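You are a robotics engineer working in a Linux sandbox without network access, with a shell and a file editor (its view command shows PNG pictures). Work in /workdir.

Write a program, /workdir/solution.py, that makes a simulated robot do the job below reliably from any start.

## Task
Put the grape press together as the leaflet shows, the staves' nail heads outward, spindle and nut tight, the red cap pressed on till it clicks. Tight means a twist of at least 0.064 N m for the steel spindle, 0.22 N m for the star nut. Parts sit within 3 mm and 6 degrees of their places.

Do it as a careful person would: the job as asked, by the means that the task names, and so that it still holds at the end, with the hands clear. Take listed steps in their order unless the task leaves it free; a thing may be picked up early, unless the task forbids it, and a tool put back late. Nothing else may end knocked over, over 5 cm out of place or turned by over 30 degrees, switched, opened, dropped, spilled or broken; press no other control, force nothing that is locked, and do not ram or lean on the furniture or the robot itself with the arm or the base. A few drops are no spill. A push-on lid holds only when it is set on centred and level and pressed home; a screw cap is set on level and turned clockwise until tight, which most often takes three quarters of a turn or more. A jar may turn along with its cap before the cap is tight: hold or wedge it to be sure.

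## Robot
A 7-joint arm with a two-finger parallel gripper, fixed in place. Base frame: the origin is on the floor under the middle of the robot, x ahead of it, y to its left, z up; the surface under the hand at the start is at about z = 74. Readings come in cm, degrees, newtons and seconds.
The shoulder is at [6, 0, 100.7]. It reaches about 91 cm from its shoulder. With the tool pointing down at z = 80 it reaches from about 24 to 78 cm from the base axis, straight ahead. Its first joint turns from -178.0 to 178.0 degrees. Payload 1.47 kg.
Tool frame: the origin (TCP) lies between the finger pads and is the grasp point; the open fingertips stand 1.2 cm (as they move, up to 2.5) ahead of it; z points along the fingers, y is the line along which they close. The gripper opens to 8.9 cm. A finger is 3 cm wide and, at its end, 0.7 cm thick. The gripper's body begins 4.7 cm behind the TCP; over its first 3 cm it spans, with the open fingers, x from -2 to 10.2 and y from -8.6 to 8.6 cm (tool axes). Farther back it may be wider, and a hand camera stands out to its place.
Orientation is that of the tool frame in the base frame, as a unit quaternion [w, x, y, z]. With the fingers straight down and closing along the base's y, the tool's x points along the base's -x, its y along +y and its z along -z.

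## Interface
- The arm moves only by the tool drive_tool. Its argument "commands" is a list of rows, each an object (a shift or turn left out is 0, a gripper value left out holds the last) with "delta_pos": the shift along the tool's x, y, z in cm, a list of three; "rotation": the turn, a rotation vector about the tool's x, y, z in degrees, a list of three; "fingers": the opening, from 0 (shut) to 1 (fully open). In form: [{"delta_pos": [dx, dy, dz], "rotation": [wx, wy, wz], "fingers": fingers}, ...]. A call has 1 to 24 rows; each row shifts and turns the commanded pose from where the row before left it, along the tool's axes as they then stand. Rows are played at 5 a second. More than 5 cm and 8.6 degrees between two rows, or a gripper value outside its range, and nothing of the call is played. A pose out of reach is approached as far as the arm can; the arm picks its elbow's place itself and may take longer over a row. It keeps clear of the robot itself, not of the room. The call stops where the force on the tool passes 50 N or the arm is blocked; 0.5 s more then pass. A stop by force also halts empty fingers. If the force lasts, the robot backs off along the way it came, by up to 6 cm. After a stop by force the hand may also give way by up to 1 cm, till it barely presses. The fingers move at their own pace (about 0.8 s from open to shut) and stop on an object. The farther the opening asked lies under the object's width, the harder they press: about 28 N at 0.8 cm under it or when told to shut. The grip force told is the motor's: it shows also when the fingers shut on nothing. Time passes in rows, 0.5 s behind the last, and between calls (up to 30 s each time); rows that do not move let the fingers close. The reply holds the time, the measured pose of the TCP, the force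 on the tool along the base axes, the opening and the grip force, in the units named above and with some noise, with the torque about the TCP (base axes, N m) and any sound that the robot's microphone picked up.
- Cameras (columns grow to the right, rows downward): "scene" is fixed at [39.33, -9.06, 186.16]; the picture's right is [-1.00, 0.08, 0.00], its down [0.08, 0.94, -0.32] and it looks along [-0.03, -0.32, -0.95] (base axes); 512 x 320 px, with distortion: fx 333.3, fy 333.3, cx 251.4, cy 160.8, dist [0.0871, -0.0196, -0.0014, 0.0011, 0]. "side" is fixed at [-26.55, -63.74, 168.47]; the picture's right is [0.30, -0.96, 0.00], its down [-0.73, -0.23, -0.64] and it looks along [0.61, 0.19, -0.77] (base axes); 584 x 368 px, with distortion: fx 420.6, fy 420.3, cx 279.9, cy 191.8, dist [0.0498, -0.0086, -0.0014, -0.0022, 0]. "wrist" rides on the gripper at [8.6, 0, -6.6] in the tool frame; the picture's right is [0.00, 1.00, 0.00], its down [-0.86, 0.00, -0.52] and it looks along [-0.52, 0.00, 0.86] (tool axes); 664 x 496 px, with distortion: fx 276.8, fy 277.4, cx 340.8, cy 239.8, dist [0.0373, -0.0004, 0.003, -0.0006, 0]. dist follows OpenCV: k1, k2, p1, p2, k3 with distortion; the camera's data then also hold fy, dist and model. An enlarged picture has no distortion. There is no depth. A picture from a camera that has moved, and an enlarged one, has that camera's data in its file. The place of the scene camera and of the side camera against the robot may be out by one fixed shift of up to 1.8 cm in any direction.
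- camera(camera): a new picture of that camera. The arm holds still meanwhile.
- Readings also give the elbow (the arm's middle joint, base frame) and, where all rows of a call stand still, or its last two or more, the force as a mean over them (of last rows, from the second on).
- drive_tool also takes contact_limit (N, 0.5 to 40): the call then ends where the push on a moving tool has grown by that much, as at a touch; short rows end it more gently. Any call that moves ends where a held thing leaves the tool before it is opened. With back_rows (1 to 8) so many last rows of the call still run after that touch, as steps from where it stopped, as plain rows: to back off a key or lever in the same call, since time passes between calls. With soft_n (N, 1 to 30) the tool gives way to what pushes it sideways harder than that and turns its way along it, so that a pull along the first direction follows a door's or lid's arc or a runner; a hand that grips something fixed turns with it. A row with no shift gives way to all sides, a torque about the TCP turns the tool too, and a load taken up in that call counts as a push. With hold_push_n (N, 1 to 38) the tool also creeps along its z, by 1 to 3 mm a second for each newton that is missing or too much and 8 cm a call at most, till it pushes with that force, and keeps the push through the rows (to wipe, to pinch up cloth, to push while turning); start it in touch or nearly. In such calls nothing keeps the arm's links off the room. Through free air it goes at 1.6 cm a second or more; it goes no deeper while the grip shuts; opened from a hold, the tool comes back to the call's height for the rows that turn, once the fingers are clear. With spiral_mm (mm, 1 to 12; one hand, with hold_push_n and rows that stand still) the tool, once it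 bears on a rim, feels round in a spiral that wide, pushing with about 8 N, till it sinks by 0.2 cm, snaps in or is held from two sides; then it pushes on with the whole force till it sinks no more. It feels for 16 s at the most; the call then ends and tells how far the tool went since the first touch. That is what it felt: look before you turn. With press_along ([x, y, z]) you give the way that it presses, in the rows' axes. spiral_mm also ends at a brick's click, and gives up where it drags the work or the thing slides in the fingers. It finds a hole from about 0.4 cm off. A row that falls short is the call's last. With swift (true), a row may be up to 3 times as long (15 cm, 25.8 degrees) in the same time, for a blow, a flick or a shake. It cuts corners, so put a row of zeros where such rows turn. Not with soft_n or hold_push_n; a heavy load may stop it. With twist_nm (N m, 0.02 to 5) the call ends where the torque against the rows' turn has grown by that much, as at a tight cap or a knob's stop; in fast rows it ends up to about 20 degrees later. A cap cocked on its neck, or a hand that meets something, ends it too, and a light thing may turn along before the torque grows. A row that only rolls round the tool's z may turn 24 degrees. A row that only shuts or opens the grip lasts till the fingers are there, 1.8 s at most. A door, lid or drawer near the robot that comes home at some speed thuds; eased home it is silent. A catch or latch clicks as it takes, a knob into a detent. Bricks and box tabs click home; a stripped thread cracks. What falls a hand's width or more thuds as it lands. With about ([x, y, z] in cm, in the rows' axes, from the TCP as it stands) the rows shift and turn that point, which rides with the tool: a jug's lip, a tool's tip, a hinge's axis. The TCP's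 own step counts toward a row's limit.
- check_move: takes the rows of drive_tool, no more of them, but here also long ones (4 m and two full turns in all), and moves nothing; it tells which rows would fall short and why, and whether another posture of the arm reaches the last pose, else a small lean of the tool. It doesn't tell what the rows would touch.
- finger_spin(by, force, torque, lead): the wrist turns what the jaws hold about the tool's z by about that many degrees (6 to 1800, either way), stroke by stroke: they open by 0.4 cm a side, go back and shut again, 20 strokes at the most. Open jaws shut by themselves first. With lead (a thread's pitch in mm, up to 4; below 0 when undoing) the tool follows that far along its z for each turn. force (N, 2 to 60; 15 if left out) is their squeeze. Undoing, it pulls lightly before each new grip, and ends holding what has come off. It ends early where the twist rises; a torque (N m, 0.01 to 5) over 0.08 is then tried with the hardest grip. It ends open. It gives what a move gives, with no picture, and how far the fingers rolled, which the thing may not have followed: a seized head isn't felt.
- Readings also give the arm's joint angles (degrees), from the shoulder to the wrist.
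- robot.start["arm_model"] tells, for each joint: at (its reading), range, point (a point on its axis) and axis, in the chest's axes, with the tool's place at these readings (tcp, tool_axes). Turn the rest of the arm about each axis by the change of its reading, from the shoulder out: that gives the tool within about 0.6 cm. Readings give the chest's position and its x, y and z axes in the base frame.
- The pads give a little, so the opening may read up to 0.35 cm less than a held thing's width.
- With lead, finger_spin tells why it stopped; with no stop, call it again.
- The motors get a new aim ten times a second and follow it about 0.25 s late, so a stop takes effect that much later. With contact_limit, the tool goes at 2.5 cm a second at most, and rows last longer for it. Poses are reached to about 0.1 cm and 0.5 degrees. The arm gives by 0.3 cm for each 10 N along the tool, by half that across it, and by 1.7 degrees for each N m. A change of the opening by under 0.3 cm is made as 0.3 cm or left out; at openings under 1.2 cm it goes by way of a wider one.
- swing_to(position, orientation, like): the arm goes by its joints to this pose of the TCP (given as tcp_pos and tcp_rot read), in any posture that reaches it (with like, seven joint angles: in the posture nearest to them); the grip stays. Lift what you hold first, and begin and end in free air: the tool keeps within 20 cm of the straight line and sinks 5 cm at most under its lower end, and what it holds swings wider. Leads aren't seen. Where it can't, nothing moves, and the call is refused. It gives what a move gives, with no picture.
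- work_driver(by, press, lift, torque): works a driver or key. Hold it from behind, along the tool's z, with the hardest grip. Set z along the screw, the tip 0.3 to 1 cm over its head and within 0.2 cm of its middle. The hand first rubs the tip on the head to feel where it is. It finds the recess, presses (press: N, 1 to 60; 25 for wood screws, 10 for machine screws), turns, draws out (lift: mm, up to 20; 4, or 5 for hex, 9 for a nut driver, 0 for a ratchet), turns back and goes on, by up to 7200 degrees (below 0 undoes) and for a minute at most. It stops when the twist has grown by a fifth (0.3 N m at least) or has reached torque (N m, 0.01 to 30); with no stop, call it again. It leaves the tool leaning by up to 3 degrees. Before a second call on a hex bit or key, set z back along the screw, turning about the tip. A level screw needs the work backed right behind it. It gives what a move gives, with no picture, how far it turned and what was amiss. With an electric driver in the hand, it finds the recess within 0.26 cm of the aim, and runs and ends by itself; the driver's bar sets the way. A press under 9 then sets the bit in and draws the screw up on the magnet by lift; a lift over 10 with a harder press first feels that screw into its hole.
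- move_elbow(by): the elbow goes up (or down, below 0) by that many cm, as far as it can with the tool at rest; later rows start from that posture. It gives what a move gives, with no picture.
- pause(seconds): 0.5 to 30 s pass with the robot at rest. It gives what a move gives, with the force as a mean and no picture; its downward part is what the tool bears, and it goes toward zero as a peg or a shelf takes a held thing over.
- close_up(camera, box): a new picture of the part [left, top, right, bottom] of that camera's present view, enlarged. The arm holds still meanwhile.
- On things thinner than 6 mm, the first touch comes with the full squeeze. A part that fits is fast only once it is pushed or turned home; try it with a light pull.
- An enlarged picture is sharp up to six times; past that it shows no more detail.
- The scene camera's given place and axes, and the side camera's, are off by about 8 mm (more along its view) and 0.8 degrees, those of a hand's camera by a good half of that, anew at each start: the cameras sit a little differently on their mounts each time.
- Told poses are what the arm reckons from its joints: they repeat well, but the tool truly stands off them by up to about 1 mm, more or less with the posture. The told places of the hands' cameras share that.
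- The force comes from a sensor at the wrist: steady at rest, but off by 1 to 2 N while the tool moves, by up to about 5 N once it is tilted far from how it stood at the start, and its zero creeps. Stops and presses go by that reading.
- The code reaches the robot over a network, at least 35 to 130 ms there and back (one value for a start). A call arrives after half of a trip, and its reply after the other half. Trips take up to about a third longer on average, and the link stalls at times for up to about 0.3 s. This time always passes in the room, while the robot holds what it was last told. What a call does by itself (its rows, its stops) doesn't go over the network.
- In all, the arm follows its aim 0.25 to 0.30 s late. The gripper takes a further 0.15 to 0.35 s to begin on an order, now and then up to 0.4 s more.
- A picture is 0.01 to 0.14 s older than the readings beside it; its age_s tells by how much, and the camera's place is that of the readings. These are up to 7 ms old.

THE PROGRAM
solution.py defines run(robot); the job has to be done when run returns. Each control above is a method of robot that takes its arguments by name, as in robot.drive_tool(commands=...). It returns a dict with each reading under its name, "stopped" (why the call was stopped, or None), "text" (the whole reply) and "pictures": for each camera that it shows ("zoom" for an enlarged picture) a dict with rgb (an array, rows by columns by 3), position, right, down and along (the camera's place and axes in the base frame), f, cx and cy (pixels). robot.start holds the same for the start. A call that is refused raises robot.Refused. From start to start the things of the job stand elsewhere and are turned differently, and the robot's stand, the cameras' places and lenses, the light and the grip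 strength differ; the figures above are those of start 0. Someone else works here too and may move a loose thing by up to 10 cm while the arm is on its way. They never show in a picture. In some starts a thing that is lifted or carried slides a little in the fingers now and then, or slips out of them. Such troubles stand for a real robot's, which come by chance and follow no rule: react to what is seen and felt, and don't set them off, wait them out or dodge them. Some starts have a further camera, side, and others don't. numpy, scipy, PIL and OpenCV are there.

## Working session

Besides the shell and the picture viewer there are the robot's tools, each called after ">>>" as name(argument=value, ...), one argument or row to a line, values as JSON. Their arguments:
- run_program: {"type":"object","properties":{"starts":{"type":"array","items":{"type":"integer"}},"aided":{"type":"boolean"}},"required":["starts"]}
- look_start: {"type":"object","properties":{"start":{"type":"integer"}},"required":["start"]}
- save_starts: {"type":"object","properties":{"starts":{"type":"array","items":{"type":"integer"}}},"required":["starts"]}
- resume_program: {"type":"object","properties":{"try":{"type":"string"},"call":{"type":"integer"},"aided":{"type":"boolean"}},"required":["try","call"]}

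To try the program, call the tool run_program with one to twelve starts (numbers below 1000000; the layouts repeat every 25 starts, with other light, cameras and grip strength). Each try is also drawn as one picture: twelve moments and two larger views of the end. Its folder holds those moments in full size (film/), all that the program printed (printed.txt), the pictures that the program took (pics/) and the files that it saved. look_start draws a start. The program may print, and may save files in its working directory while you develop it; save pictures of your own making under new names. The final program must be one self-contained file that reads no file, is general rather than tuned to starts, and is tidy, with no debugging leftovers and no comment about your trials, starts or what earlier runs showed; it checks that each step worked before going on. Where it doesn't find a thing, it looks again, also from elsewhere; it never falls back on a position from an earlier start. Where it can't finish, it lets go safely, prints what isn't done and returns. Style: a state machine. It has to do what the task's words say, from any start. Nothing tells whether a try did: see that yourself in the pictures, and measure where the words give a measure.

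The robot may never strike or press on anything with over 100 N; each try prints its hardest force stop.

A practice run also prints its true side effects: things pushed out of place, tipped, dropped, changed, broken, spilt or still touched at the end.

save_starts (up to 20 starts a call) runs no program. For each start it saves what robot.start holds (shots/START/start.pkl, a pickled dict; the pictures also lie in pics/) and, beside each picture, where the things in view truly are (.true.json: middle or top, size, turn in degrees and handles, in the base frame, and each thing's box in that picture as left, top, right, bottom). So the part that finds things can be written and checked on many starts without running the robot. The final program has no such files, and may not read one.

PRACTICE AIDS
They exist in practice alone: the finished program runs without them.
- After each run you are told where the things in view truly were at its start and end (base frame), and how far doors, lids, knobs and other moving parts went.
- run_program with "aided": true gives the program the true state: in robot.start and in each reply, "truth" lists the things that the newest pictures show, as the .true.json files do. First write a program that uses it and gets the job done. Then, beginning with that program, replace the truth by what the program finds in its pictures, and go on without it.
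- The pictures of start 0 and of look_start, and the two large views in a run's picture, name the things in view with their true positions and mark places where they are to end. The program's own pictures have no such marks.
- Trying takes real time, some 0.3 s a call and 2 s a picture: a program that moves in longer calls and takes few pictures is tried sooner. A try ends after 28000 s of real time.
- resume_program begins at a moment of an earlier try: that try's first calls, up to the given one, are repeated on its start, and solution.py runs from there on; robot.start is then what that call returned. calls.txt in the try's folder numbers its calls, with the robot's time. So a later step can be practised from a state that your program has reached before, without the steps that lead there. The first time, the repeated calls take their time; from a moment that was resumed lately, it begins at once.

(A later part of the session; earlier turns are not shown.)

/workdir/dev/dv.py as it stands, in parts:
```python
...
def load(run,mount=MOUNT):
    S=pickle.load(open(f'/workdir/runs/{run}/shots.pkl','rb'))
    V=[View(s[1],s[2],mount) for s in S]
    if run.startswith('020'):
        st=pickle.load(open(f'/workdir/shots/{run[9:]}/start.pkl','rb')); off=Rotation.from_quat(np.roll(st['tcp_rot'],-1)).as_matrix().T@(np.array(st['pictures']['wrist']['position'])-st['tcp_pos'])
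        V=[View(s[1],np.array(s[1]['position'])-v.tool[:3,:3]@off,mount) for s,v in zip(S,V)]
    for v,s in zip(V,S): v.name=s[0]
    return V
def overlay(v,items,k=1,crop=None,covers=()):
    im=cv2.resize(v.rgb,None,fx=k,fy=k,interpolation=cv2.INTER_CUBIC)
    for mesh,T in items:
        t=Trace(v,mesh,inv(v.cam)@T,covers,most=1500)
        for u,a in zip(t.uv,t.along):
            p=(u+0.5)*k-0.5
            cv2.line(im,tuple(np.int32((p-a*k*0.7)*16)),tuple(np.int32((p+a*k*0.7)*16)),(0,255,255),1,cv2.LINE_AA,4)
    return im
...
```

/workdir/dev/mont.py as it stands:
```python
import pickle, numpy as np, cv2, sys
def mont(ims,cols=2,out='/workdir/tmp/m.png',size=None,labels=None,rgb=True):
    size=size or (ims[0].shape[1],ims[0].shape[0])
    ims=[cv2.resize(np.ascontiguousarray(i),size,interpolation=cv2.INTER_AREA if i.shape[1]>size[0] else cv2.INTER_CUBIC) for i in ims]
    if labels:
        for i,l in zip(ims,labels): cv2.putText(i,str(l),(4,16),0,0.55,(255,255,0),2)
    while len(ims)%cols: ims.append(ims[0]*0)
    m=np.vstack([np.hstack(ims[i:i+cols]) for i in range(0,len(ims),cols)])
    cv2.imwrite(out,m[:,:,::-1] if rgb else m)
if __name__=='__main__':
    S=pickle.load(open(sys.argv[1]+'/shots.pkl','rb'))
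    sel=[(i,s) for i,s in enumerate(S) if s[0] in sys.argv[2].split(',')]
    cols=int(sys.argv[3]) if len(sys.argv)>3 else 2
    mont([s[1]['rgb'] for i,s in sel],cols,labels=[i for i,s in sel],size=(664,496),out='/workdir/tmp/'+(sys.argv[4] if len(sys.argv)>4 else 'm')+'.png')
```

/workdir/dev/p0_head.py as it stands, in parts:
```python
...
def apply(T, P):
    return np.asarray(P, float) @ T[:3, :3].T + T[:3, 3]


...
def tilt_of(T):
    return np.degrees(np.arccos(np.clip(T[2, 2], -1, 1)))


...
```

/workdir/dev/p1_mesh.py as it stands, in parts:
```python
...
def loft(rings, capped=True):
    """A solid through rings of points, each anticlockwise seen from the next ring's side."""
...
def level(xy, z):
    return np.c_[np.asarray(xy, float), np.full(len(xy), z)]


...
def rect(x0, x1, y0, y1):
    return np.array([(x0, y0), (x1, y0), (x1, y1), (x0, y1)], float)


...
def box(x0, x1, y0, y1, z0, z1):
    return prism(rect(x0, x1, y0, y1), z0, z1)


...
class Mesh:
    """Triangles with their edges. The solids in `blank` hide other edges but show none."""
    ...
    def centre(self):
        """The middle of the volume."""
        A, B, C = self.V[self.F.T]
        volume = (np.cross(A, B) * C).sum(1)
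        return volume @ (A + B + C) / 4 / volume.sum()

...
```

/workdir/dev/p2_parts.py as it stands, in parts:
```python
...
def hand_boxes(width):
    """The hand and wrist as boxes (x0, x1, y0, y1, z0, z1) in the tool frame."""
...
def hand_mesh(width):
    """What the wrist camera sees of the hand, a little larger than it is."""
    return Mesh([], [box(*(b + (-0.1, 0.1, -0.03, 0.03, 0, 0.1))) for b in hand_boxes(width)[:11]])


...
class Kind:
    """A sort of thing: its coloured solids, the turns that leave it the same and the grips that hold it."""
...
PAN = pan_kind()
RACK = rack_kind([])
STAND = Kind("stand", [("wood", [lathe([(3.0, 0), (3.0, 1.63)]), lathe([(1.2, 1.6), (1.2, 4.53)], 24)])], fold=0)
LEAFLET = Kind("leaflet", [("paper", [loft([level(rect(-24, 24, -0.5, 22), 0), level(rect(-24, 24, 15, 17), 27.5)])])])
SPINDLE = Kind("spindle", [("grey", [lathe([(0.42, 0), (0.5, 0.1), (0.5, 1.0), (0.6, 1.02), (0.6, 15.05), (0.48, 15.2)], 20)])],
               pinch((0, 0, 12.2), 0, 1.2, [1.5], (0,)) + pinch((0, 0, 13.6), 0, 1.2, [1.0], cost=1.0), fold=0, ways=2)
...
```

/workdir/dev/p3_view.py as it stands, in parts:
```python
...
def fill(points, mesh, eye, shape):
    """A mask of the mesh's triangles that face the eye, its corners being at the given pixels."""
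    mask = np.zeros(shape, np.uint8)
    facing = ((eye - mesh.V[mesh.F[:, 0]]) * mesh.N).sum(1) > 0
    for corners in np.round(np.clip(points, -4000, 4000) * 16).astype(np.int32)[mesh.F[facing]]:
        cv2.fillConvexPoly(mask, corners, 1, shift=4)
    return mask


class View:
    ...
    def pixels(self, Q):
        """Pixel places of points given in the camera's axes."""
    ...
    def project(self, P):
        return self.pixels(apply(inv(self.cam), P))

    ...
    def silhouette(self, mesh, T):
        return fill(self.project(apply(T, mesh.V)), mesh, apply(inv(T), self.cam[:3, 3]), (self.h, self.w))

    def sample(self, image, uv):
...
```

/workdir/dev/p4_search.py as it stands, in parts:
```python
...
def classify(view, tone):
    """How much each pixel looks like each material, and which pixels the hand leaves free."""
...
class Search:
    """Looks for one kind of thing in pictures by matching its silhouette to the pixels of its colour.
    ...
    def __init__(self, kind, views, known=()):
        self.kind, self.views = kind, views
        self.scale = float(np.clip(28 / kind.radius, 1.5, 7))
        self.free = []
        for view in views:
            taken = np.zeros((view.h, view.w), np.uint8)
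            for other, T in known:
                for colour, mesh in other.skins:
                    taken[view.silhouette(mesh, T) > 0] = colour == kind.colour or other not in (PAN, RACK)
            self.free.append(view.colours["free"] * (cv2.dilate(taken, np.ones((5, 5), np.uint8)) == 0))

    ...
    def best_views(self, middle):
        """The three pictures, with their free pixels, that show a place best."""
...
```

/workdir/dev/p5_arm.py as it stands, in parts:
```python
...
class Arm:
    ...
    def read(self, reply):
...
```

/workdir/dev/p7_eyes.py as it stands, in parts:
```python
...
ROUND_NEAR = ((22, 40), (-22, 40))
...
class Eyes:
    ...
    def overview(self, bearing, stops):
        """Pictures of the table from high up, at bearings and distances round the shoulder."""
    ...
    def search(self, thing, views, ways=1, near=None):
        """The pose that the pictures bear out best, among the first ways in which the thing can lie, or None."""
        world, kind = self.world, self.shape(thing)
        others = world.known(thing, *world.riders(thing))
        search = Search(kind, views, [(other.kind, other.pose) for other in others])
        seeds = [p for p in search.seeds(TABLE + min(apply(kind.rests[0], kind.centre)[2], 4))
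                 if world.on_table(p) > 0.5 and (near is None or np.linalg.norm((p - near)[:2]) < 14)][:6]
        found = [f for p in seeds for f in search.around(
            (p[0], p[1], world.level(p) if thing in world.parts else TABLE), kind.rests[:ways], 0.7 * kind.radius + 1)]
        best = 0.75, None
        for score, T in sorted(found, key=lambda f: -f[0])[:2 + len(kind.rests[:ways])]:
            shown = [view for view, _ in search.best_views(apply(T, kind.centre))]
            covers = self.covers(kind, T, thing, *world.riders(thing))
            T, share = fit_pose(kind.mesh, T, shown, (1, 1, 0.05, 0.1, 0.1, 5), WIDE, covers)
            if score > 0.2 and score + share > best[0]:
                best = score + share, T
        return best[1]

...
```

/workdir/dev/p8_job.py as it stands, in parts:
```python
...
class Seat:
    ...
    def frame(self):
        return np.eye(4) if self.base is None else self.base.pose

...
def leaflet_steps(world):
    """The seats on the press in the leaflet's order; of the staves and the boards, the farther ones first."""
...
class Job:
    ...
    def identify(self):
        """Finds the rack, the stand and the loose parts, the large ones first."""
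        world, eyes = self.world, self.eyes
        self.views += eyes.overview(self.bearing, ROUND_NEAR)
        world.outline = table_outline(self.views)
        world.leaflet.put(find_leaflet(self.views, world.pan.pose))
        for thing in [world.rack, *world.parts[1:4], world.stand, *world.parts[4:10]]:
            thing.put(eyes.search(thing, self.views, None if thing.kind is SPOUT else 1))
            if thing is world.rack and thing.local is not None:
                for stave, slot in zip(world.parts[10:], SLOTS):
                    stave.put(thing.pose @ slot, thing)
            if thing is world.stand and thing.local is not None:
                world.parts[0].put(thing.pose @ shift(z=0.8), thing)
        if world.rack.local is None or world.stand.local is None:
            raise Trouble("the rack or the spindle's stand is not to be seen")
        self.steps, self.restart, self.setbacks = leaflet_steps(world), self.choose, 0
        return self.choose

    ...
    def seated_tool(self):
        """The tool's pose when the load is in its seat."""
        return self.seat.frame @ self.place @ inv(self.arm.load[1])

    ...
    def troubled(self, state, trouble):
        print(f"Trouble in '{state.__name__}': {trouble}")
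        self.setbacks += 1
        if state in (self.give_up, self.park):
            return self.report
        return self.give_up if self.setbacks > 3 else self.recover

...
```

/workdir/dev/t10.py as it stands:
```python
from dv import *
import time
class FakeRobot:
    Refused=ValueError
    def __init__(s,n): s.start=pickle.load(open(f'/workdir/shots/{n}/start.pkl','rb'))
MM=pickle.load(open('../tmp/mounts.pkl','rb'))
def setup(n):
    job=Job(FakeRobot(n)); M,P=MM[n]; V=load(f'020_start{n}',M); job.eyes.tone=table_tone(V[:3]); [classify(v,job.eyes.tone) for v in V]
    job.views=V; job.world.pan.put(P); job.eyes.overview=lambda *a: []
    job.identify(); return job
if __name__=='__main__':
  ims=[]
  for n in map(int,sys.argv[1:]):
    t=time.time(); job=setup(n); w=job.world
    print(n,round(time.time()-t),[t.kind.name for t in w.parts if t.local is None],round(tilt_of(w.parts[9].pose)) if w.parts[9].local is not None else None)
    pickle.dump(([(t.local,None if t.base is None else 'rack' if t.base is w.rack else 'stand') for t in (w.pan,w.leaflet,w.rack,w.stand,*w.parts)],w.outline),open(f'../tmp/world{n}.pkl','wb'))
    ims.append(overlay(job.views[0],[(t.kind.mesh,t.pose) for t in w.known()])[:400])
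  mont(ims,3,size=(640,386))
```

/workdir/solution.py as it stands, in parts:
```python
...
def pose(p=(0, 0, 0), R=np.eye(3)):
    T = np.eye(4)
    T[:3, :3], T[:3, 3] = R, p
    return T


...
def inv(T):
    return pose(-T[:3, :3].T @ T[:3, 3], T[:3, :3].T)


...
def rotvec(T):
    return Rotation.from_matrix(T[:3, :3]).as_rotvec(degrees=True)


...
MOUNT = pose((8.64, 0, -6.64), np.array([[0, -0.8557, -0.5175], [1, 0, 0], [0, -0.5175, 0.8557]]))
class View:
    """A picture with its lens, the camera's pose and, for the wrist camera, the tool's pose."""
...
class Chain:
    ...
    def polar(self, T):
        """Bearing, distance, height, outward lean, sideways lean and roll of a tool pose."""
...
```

View /workdir/tmp/m.png

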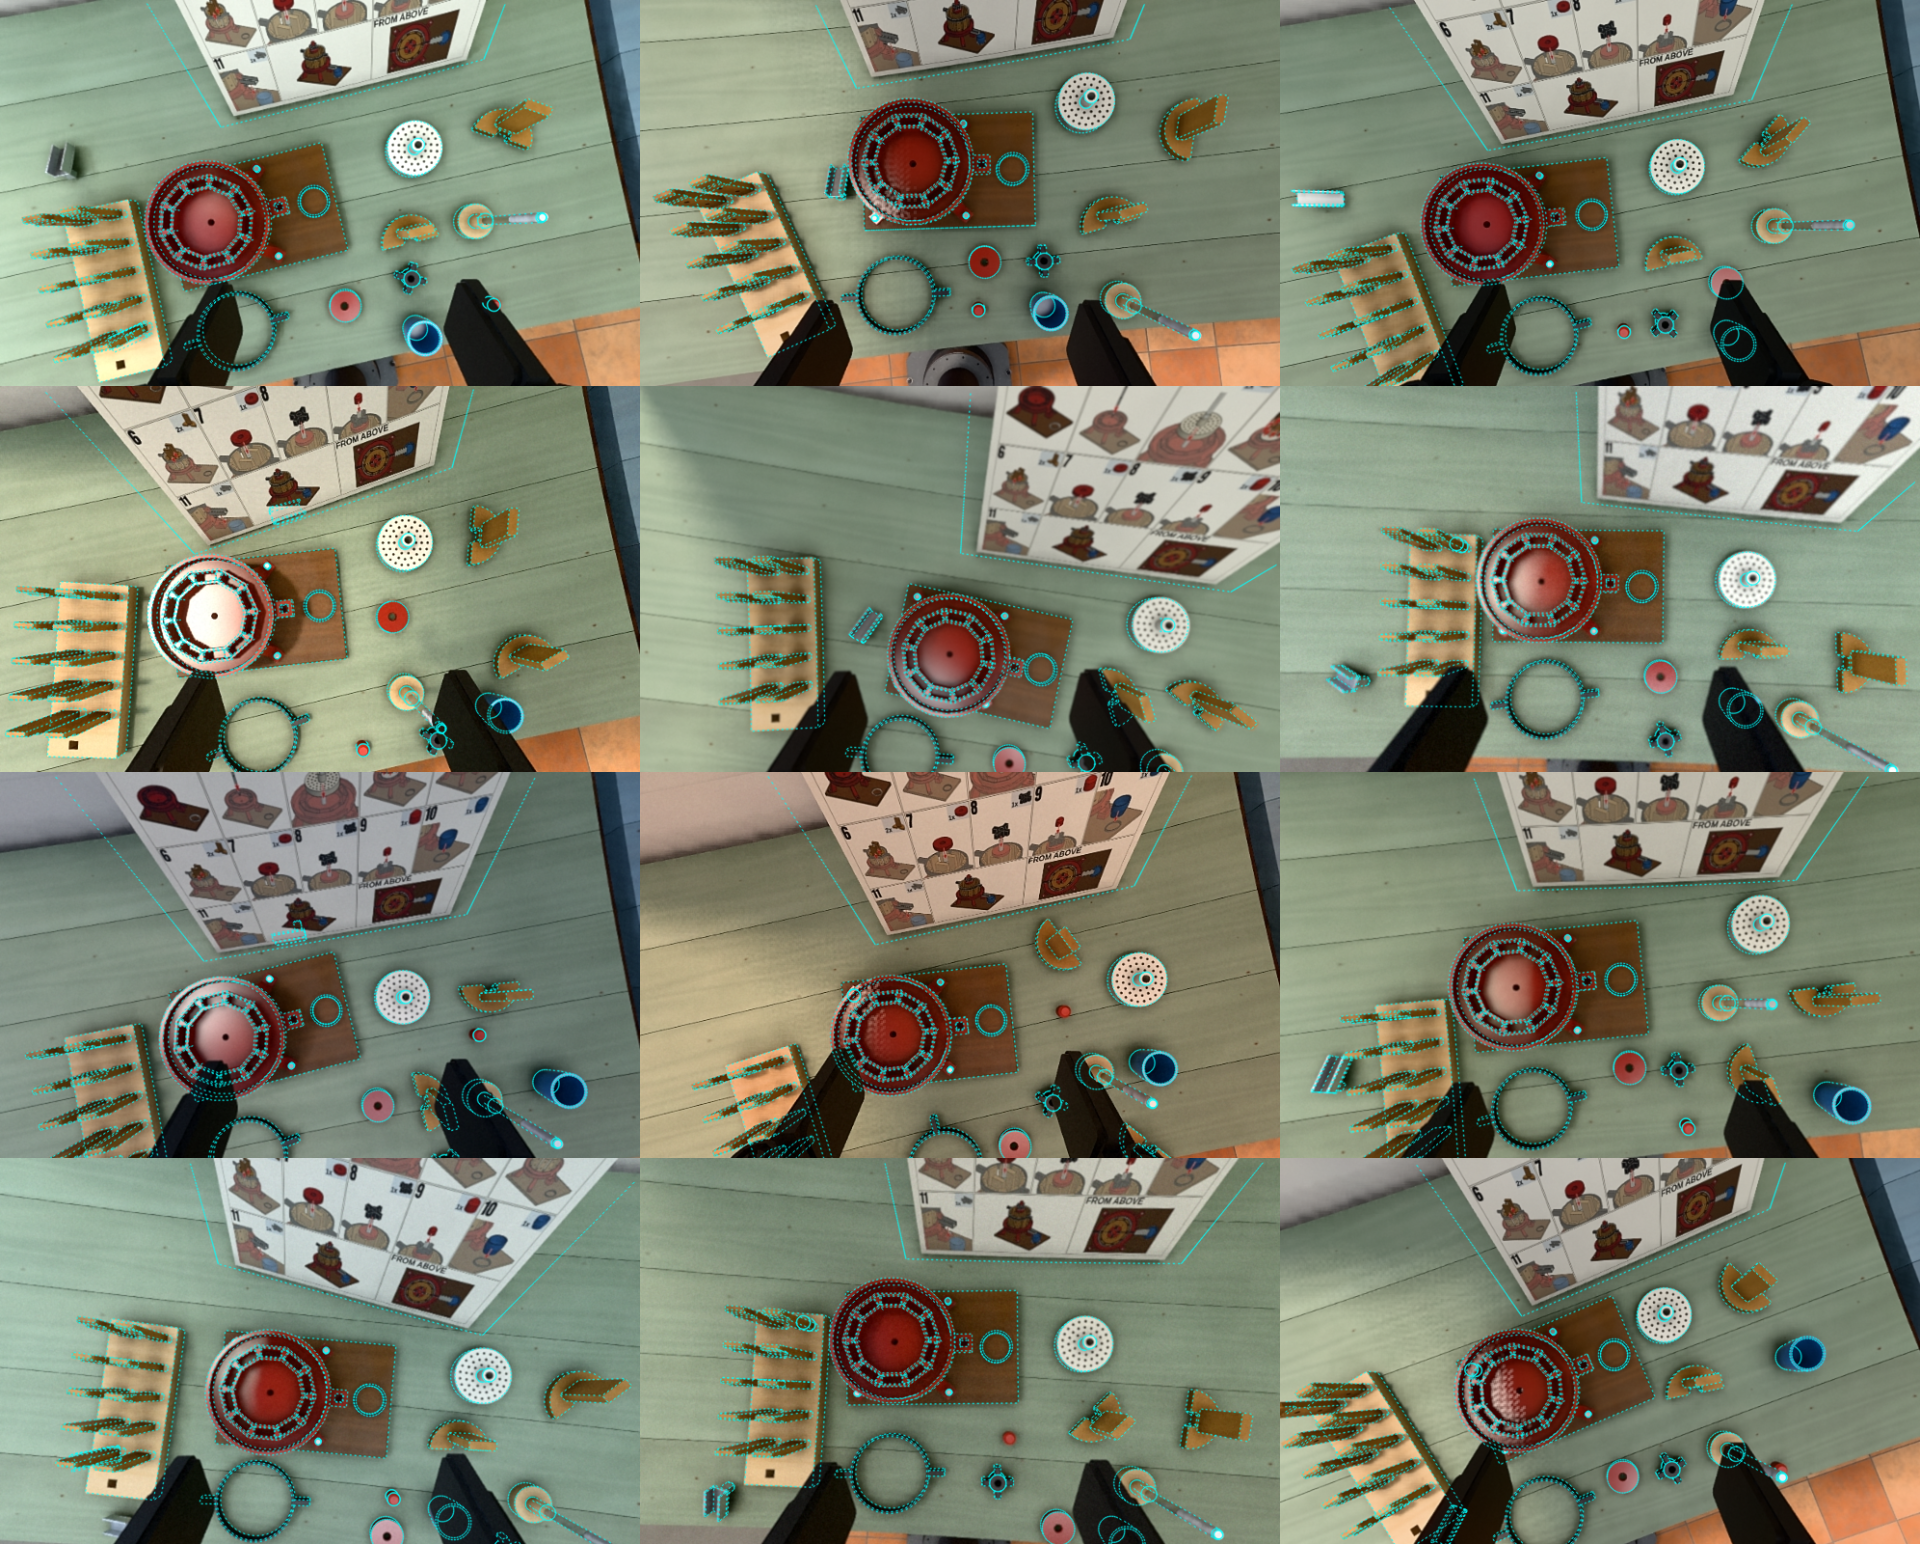

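```bash
cd /workdir/dev; cat > ed.py <<'E'
def sub(f,a,b,n=1):
    f='/workdir/dev/'+f
    s=open(f).read(); assert a in s,(f,a); open(f,'w').write(s.replace(a,b) if n==0 else s.replace(a,b,n))
E
python - <<'E'
from ed import sub
sub('p4_search.py','''                for colour, mesh in other.skins:
                    taken[view.silhouette(mesh, T) > 0] = colour == kind.colour or other not in (PAN, RACK)
''','''                own = np.zeros_like(taken)
                for colour, mesh in other.skins:
                    own[view.silhouette(mesh, T) > 0] = colour == kind.colour or other not in (PAN, RACK)
                taken |= own
''')
sub('p3_view.py','''    """A mask of the mesh's triangles that face the eye, its corners being at the given pixels."""
    mask = np.zeros(shape, np.uint8)
    facing = ((eye - mesh.V[mesh.F[:, 0]]) * mesh.N).sum(1) > 0
    for corners in np.round(np.clip(points, -4000, 4000) * 16).astype(np.int32)[mesh.F[facing]]:
''','''    """A mask of the mesh's triangles that face the eye, its corners being at the given pixels (NaN: out of sight)."""
    mask = np.zeros(shape, np.uint8)
    facing = (((eye - mesh.V[mesh.F[:, 0]]) * mesh.N).sum(1) > 0) & ~np.isnan(points[mesh.F, 0]).any(1)
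    for corners in np.round(np.clip(points[mesh.F[facing]], -4000, 4000) * 16).astype(np.int32):
''')
sub('p3_view.py','''        return fill(self.project(apply(T, mesh.V)), mesh, apply(inv(T), self.cam[:3, 3]), (self.h, self.w))
''','''        Q = apply(inv(self.cam) @ T, mesh.V)
        points = np.where(Q[:, 2:] > 0.5, self.pixels(Q), np.nan)
        return fill(points, mesh, apply(inv(T), self.cam[:3, 3]), (self.h, self.w))
''')
sub('p2_parts.py','''    return Mesh([], [box(*(b + (-0.1, 0.1, -0.03, 0.03, 0, 0.1))) for b in hand_boxes(width)[:11]])''',
'''    return Mesh([], [box(*b[:4] + (-0.1, 0.1, -0.03, 0.03), max(b[4], -8), b[5] + 0.1) for b in hand_boxes(width)[:11]])''')
sub('p2_parts.py','''LEAFLET = Kind("leaflet", [("paper", [loft([level(rect(-24, 24, -0.5, 22), 0), level(rect(-24, 24, 15, 17), 27.5)])])])''',
'''LEAFLET = Kind("leaflet", [("paper", [
    loft([level(rect(x, x + 8, 15.5 * u - 0.5, 22 - 5 * u), 27.5 * u) for u in np.linspace(0, 1, 5)]) for x in range(-24, 24, 8)])])''')
sub('p7_eyes.py','''        best = 0.75, None
''','''        best = 0.75, None
''')
sub('p8_job.py','''        self.views += eyes.overview(self.bearing, ROUND_NEAR)
''','''        self.views = self.views[:-3] + eyes.overview(self.bearing, ROUND_NEAR)
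''')
E
cat > t11.py <<'E'
from t10 import *
import dv
ims=[]
for n in map(int,sys.argv[1:]):
    t=time.time(); job=setup(n); w=job.world
    pickle.dump(([(t.local,None if t.base is None else 'rack' if t.base is w.rack else 'stand') for t in (w.pan,w.leaflet,w.rack,w.stand,*w.parts)],w.outline),open(f'../tmp/world{n}.pkl','wb'))
    print(n,round(time.time()-t),[t.kind.name for t in w.parts if t.local is None],round(tilt_of(w.parts[9].pose)) if w.parts[9].local is not None else None)
    for th in w.parts[8:10]:
        if th.local is None: ims.append(np.zeros((40,40,3),np.uint8)); continue
        v=Search(th.kind,job.views).best_views(th.middle)[-1][0]; u=v.project(th.middle)*4
        im=overlay(v,[(th.kind.mesh,th.pose)],4); ims.append(cv2.getRectSubPix(im,(240,240),tuple(u)))
mont(ims,8,size=(200,200))
E
python t11.py 0 1 2 3 4 5 6 7 8 9 10 11
```

```text
0 15 [] 23
1 20 [] 90
2 14 [] 23
3 20 [] 23
4 19 [] 23
5 19 [] 23
6 18 [] 90Traceback (most recent call last):
  File "/workdir/dev/t11.py", line 5, in <module>
    t=time.time(); job=setup(n); w=job.world
                       ~~~~~^^^
  File "/workdir/dev/t10.py", line 10, in setup
    job.identify(); return job
    ~~~~~~~~~~~~^^
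  File "/workdir/dev/p8_job.py", line 118, in identify
    raise Trouble("the rack or the spindle's stand is not to be seen")
dv.Trouble: the rack or the spindle's stand is not to be seen
```

View /workdir/tmp/m.png

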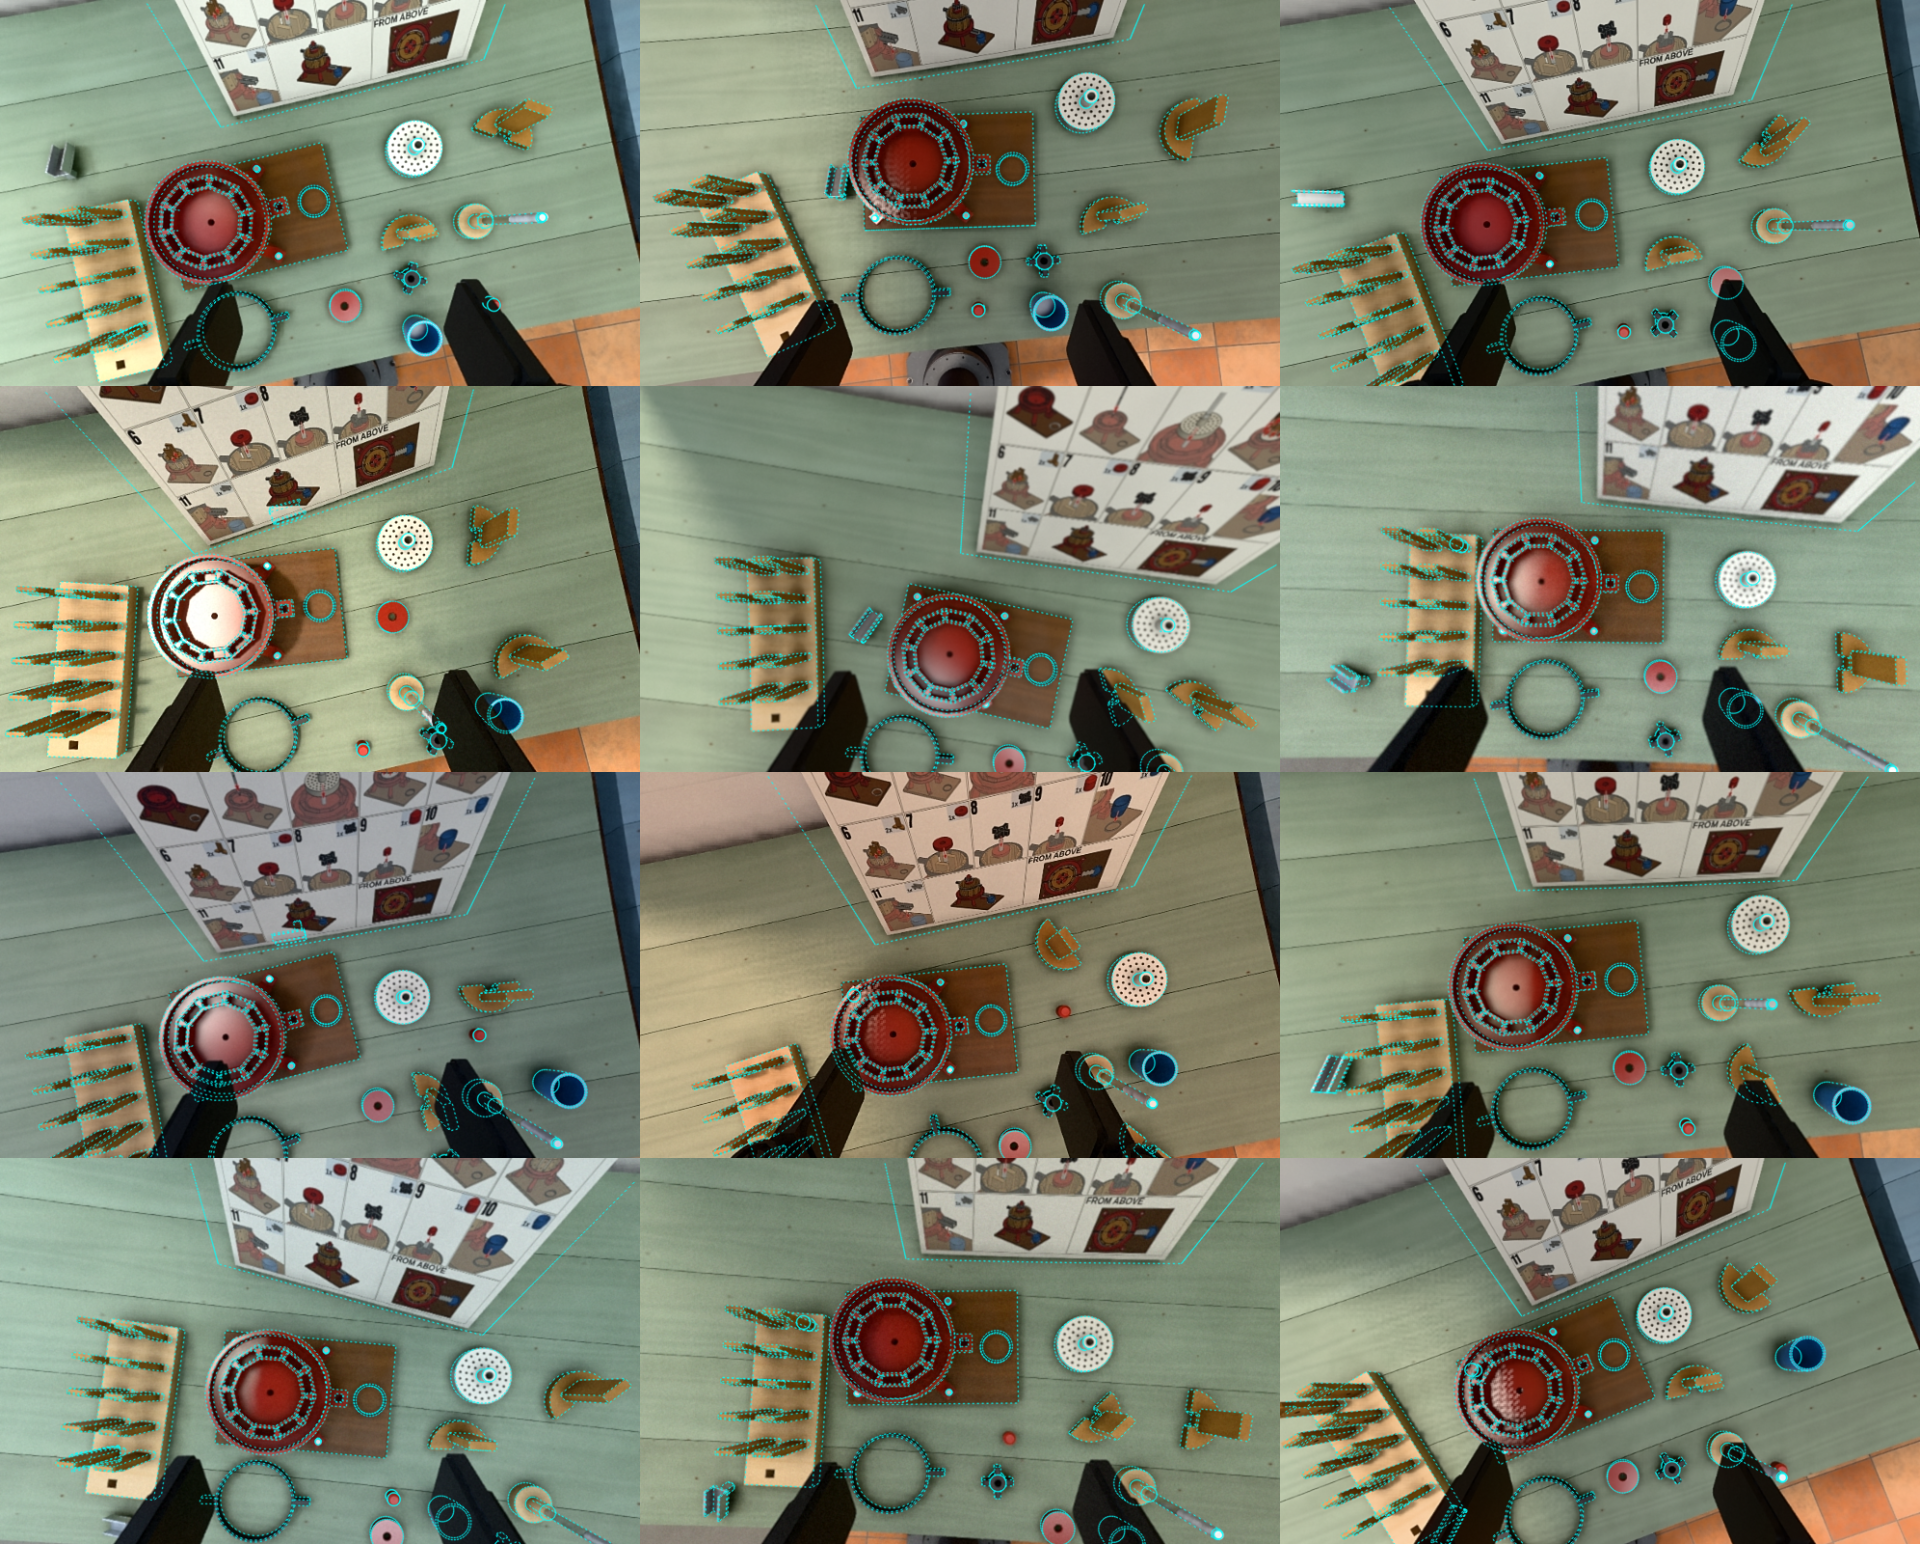

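```bash
cd /workdir/dev; cat > z_dev.py <<'E'


# ================================================================ development wrapper
import pickle as _pk, time as _tm, traceback as _tb
np.set_printoptions(precision=2, suppress=True, linewidth=220)
STOP_AT = __STOP__
_LOG = []
def _log(*a):
    with open("log.txt", "a") as f: print(*a, file=f)
def _snap(job):
    w = job.world; names = {id(w.pan): 0, id(w.rack): 2, id(w.stand): 3}
    return dict(things=[(t.local, None if t.base is None else names[id(t.base)]) for t in (w.pan, w.leaflet, w.rack, w.stand, *w.parts)],
                outline=w.outline, mount=job.arm.mount, tone=job.eyes.tone, load=job.arm.load and (job.arm.load[0].name, job.arm.load[1]),
                thing=None if job.thing is None else ([w.pan, w.leaflet, w.rack, w.stand, *w.parts].index(job.thing)), done=[w.parts.index(t) for t in job.done])
def _mesh_name(m):
    for k in (PAN, RACK, STAND, SPINDLE, GRID, STAVE, HOOP, BOARD, PLATE, NUT, CAP, CUP, SPOUT):
        if m is k.mesh: return k.name
        if m.solids[0] is k.mesh.solids[0]: return k.name + "+"
    return "rack*"
def run(robot):
    global fit_pose, colour_share
    t0 = _tm.time(); job = Job(robot); arm = job.arm; cur = ["", 0]
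    fit0, col0 = fit_pose, colour_share
    def fit(mesh, T, views, sigma, reaches, covers=(), frame=None):
        U, s = fit0(mesh, T, views, sigma, reaches, covers, frame)
        if cur[0] not in ("survey", "calibrate", "identify"):
            c = mesh.centre(); F = pose(R=frame[:3, :3]) if frame is not None else np.eye(4)
            _log("      fit", _mesh_name(mesh), "r%.2f" % reaches[0], "s%.2f" % s, (apply(U, c) - apply(T, c)) @ F[:3, :3], rotvec(inv(F) @ U @ inv(T) @ F).round(1))
        return U, s
    def col(*a):
        s = col0(*a)
        if s < 0.6: _log("      colour %.2f" % s)
        return s
    fit_pose, colour_share = fit, col
    read0, pic0 = arm.read, arm.picture
    def read(reply):
        if reply.get("stopped") or reply.get("heard"):
            _log("      stop", str(reply.get("stopped"))[:110], reply.get("heard", ""), np.array(reply["tcp_pos"]), "F", reply["ft_force"], "M", reply["moment"], "w", reply["gripper_width"])
        return read0(reply)
    def picture():
        v = pic0(); cur[1] += 1
        _log("      pic", cur[1], "err", (arm.tool - arm.aim)[:3, 3], "q", arm.joints.round().astype(int))
        with open("meta.pkl", "ab") as f:
            _pk.dump(dict(_snap(job), n=cur[1], state=cur[0], tool=v.tool, width=arm.width, lens=(v.f, v.c, v.dist), png=cv2.imencode(".png", v.rgb)[1]), f)
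        return v
    arm.read, arm.picture = read, picture
    _pk.dump({k: v for k, v in robot.start.items() if k != "pictures"} | {"pictures": {"scene": {k: v for k, v in robot.start["pictures"]["scene"].items() if k != "rgb"}}}, open("start.pkl", "wb"))
    state = job.survey
    while state:
        cur[0] = state.__name__
        extra = ""
        if cur[0] == "approach":
            extra = f"{job.thing.kind.name} w{job.plan.width} o{job.plan.opening:.1f} take {arm.chain.polar(job.plan.take).round()} leave {arm.chain.polar(job.plan.leave).round()} -> {job.seat.base.kind.name if job.seat.base else 'table'}"
        if cur[0] in ("release", "feel", "start_thread") and arm.load:
            extra = f"{(arm.tool - job.seated_tool())[:3, 3]} F {arm.force}"
        if cur[0] == "carry": extra = f"w {arm.width} F {arm.force}"
        _log(f"{arm.reply['t']:.0f}/{_tm.time() - t0:.0f} [{len(job.done)}] {cur[0]}", extra)
        if cur[0] == STOP_AT or STOP_AT == len(job.done): break
        try:
            state = state()
        except (Trouble, robot.Refused) as trouble:
            _log("   TROUBLE", trouble); state = job.troubled(state, trouble)
        except Exception:
            _log(_tb.format_exc()); print(_tb.format_exc()[-600:]); break
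    _pk.dump(_snap(job), open("end.pkl", "wb"))
    print("done", len(job.done), "t", arm.reply["t"], "real", round(_tm.time() - t0))
E
cat > build.sh <<'E'
#!/bin/bash
cd /workdir/dev
if [ "$1" = final ]; then cat p[0-9]_*.py > ../solution.py; else cat p[0-9]_*.py > ../solution.py; sed "s/__STOP__/${1:-None}/" z_dev.py >> ../solution.py; fi
python -m py_compile ../solution.py && wc -l ../solution.py
E
chmod +x build.sh; ./build.sh "'choose'"
cat >> dv.py <<'E'
import glob
KINDS={k.name:k for k in (PAN,RACK,STAND,SPINDLE,GRID,STAVE,HOOP,BOARD,PLATE,NUT,CAP,CUP,SPOUT)}
def rundir(s,k=-1):
    return '/workdir/runs/'+s if isinstance(s,str) else sorted(glob.glob(f'/workdir/runs/*_start{s}'))[k]
def metas(s,k=-1):
    out={}
    with open(rundir(s,k)+'/meta.pkl','rb') as f:
        while True:
            try: m=pickle.load(f); out[m['n']]=m
            except EOFError: return out
def view_of(m,mount=None,tone=None):
    R=m['tool'][:3,:3]@MOUNT[:3,:3]; f,c,d=m['lens']
    v=View(dict(rgb=cv2.imdecode(m['png'],1),f=f[0],fy=f[1],cx=c[0],cy=c[1],dist=d,right=R[:,0],down=R[:,1],along=R[:,2]),m['tool'][:3,3],m['mount'] if mount is None else mount,m['width'])
    tone=m['tone'] if tone is None else tone
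    return classify(v,tone) if tone is not None else v
class FakeBot:
    Refused=ValueError
    def __init__(s,d): s.start=pickle.load(open(d+'/start.pkl','rb'))
def job_of(s,m=None,k=-1):
    d=rundir(s,k); job=Job(FakeBot(d)); m=m or pickle.load(open(d+'/end.pkl','rb')); w=job.world; ths=[w.pan,w.leaflet,w.rack,w.stand,*w.parts]
    for t,(l,b) in zip(ths,m['things']): t.local,t.base=l,None if b is None else ths[b]
    w.outline=m['outline']; job.arm.mount=m['mount']; job.eyes.tone=m['tone']; job.arm.load=m['load'] and (KINDS[m['load'][0]],m['load'][1])
    job.thing=None if m['thing'] is None else ths[m['thing']]; job.done=[w.parts[i] for i in m['done']]
    if 'tool' in m: job.arm.tool=job.arm.aim=m['tool']; job.arm.width=m['width']
    if w.pan.local is not None: job.steps=leaflet_steps(w)
    return job
def crop(v,items,p,size=240,k=4):
    return cv2.getRectSubPix(overlay(v,items,k),(size,size),tuple(map(float,v.project(p)*k)))
E
```

```text
1790 ../solution.py
```

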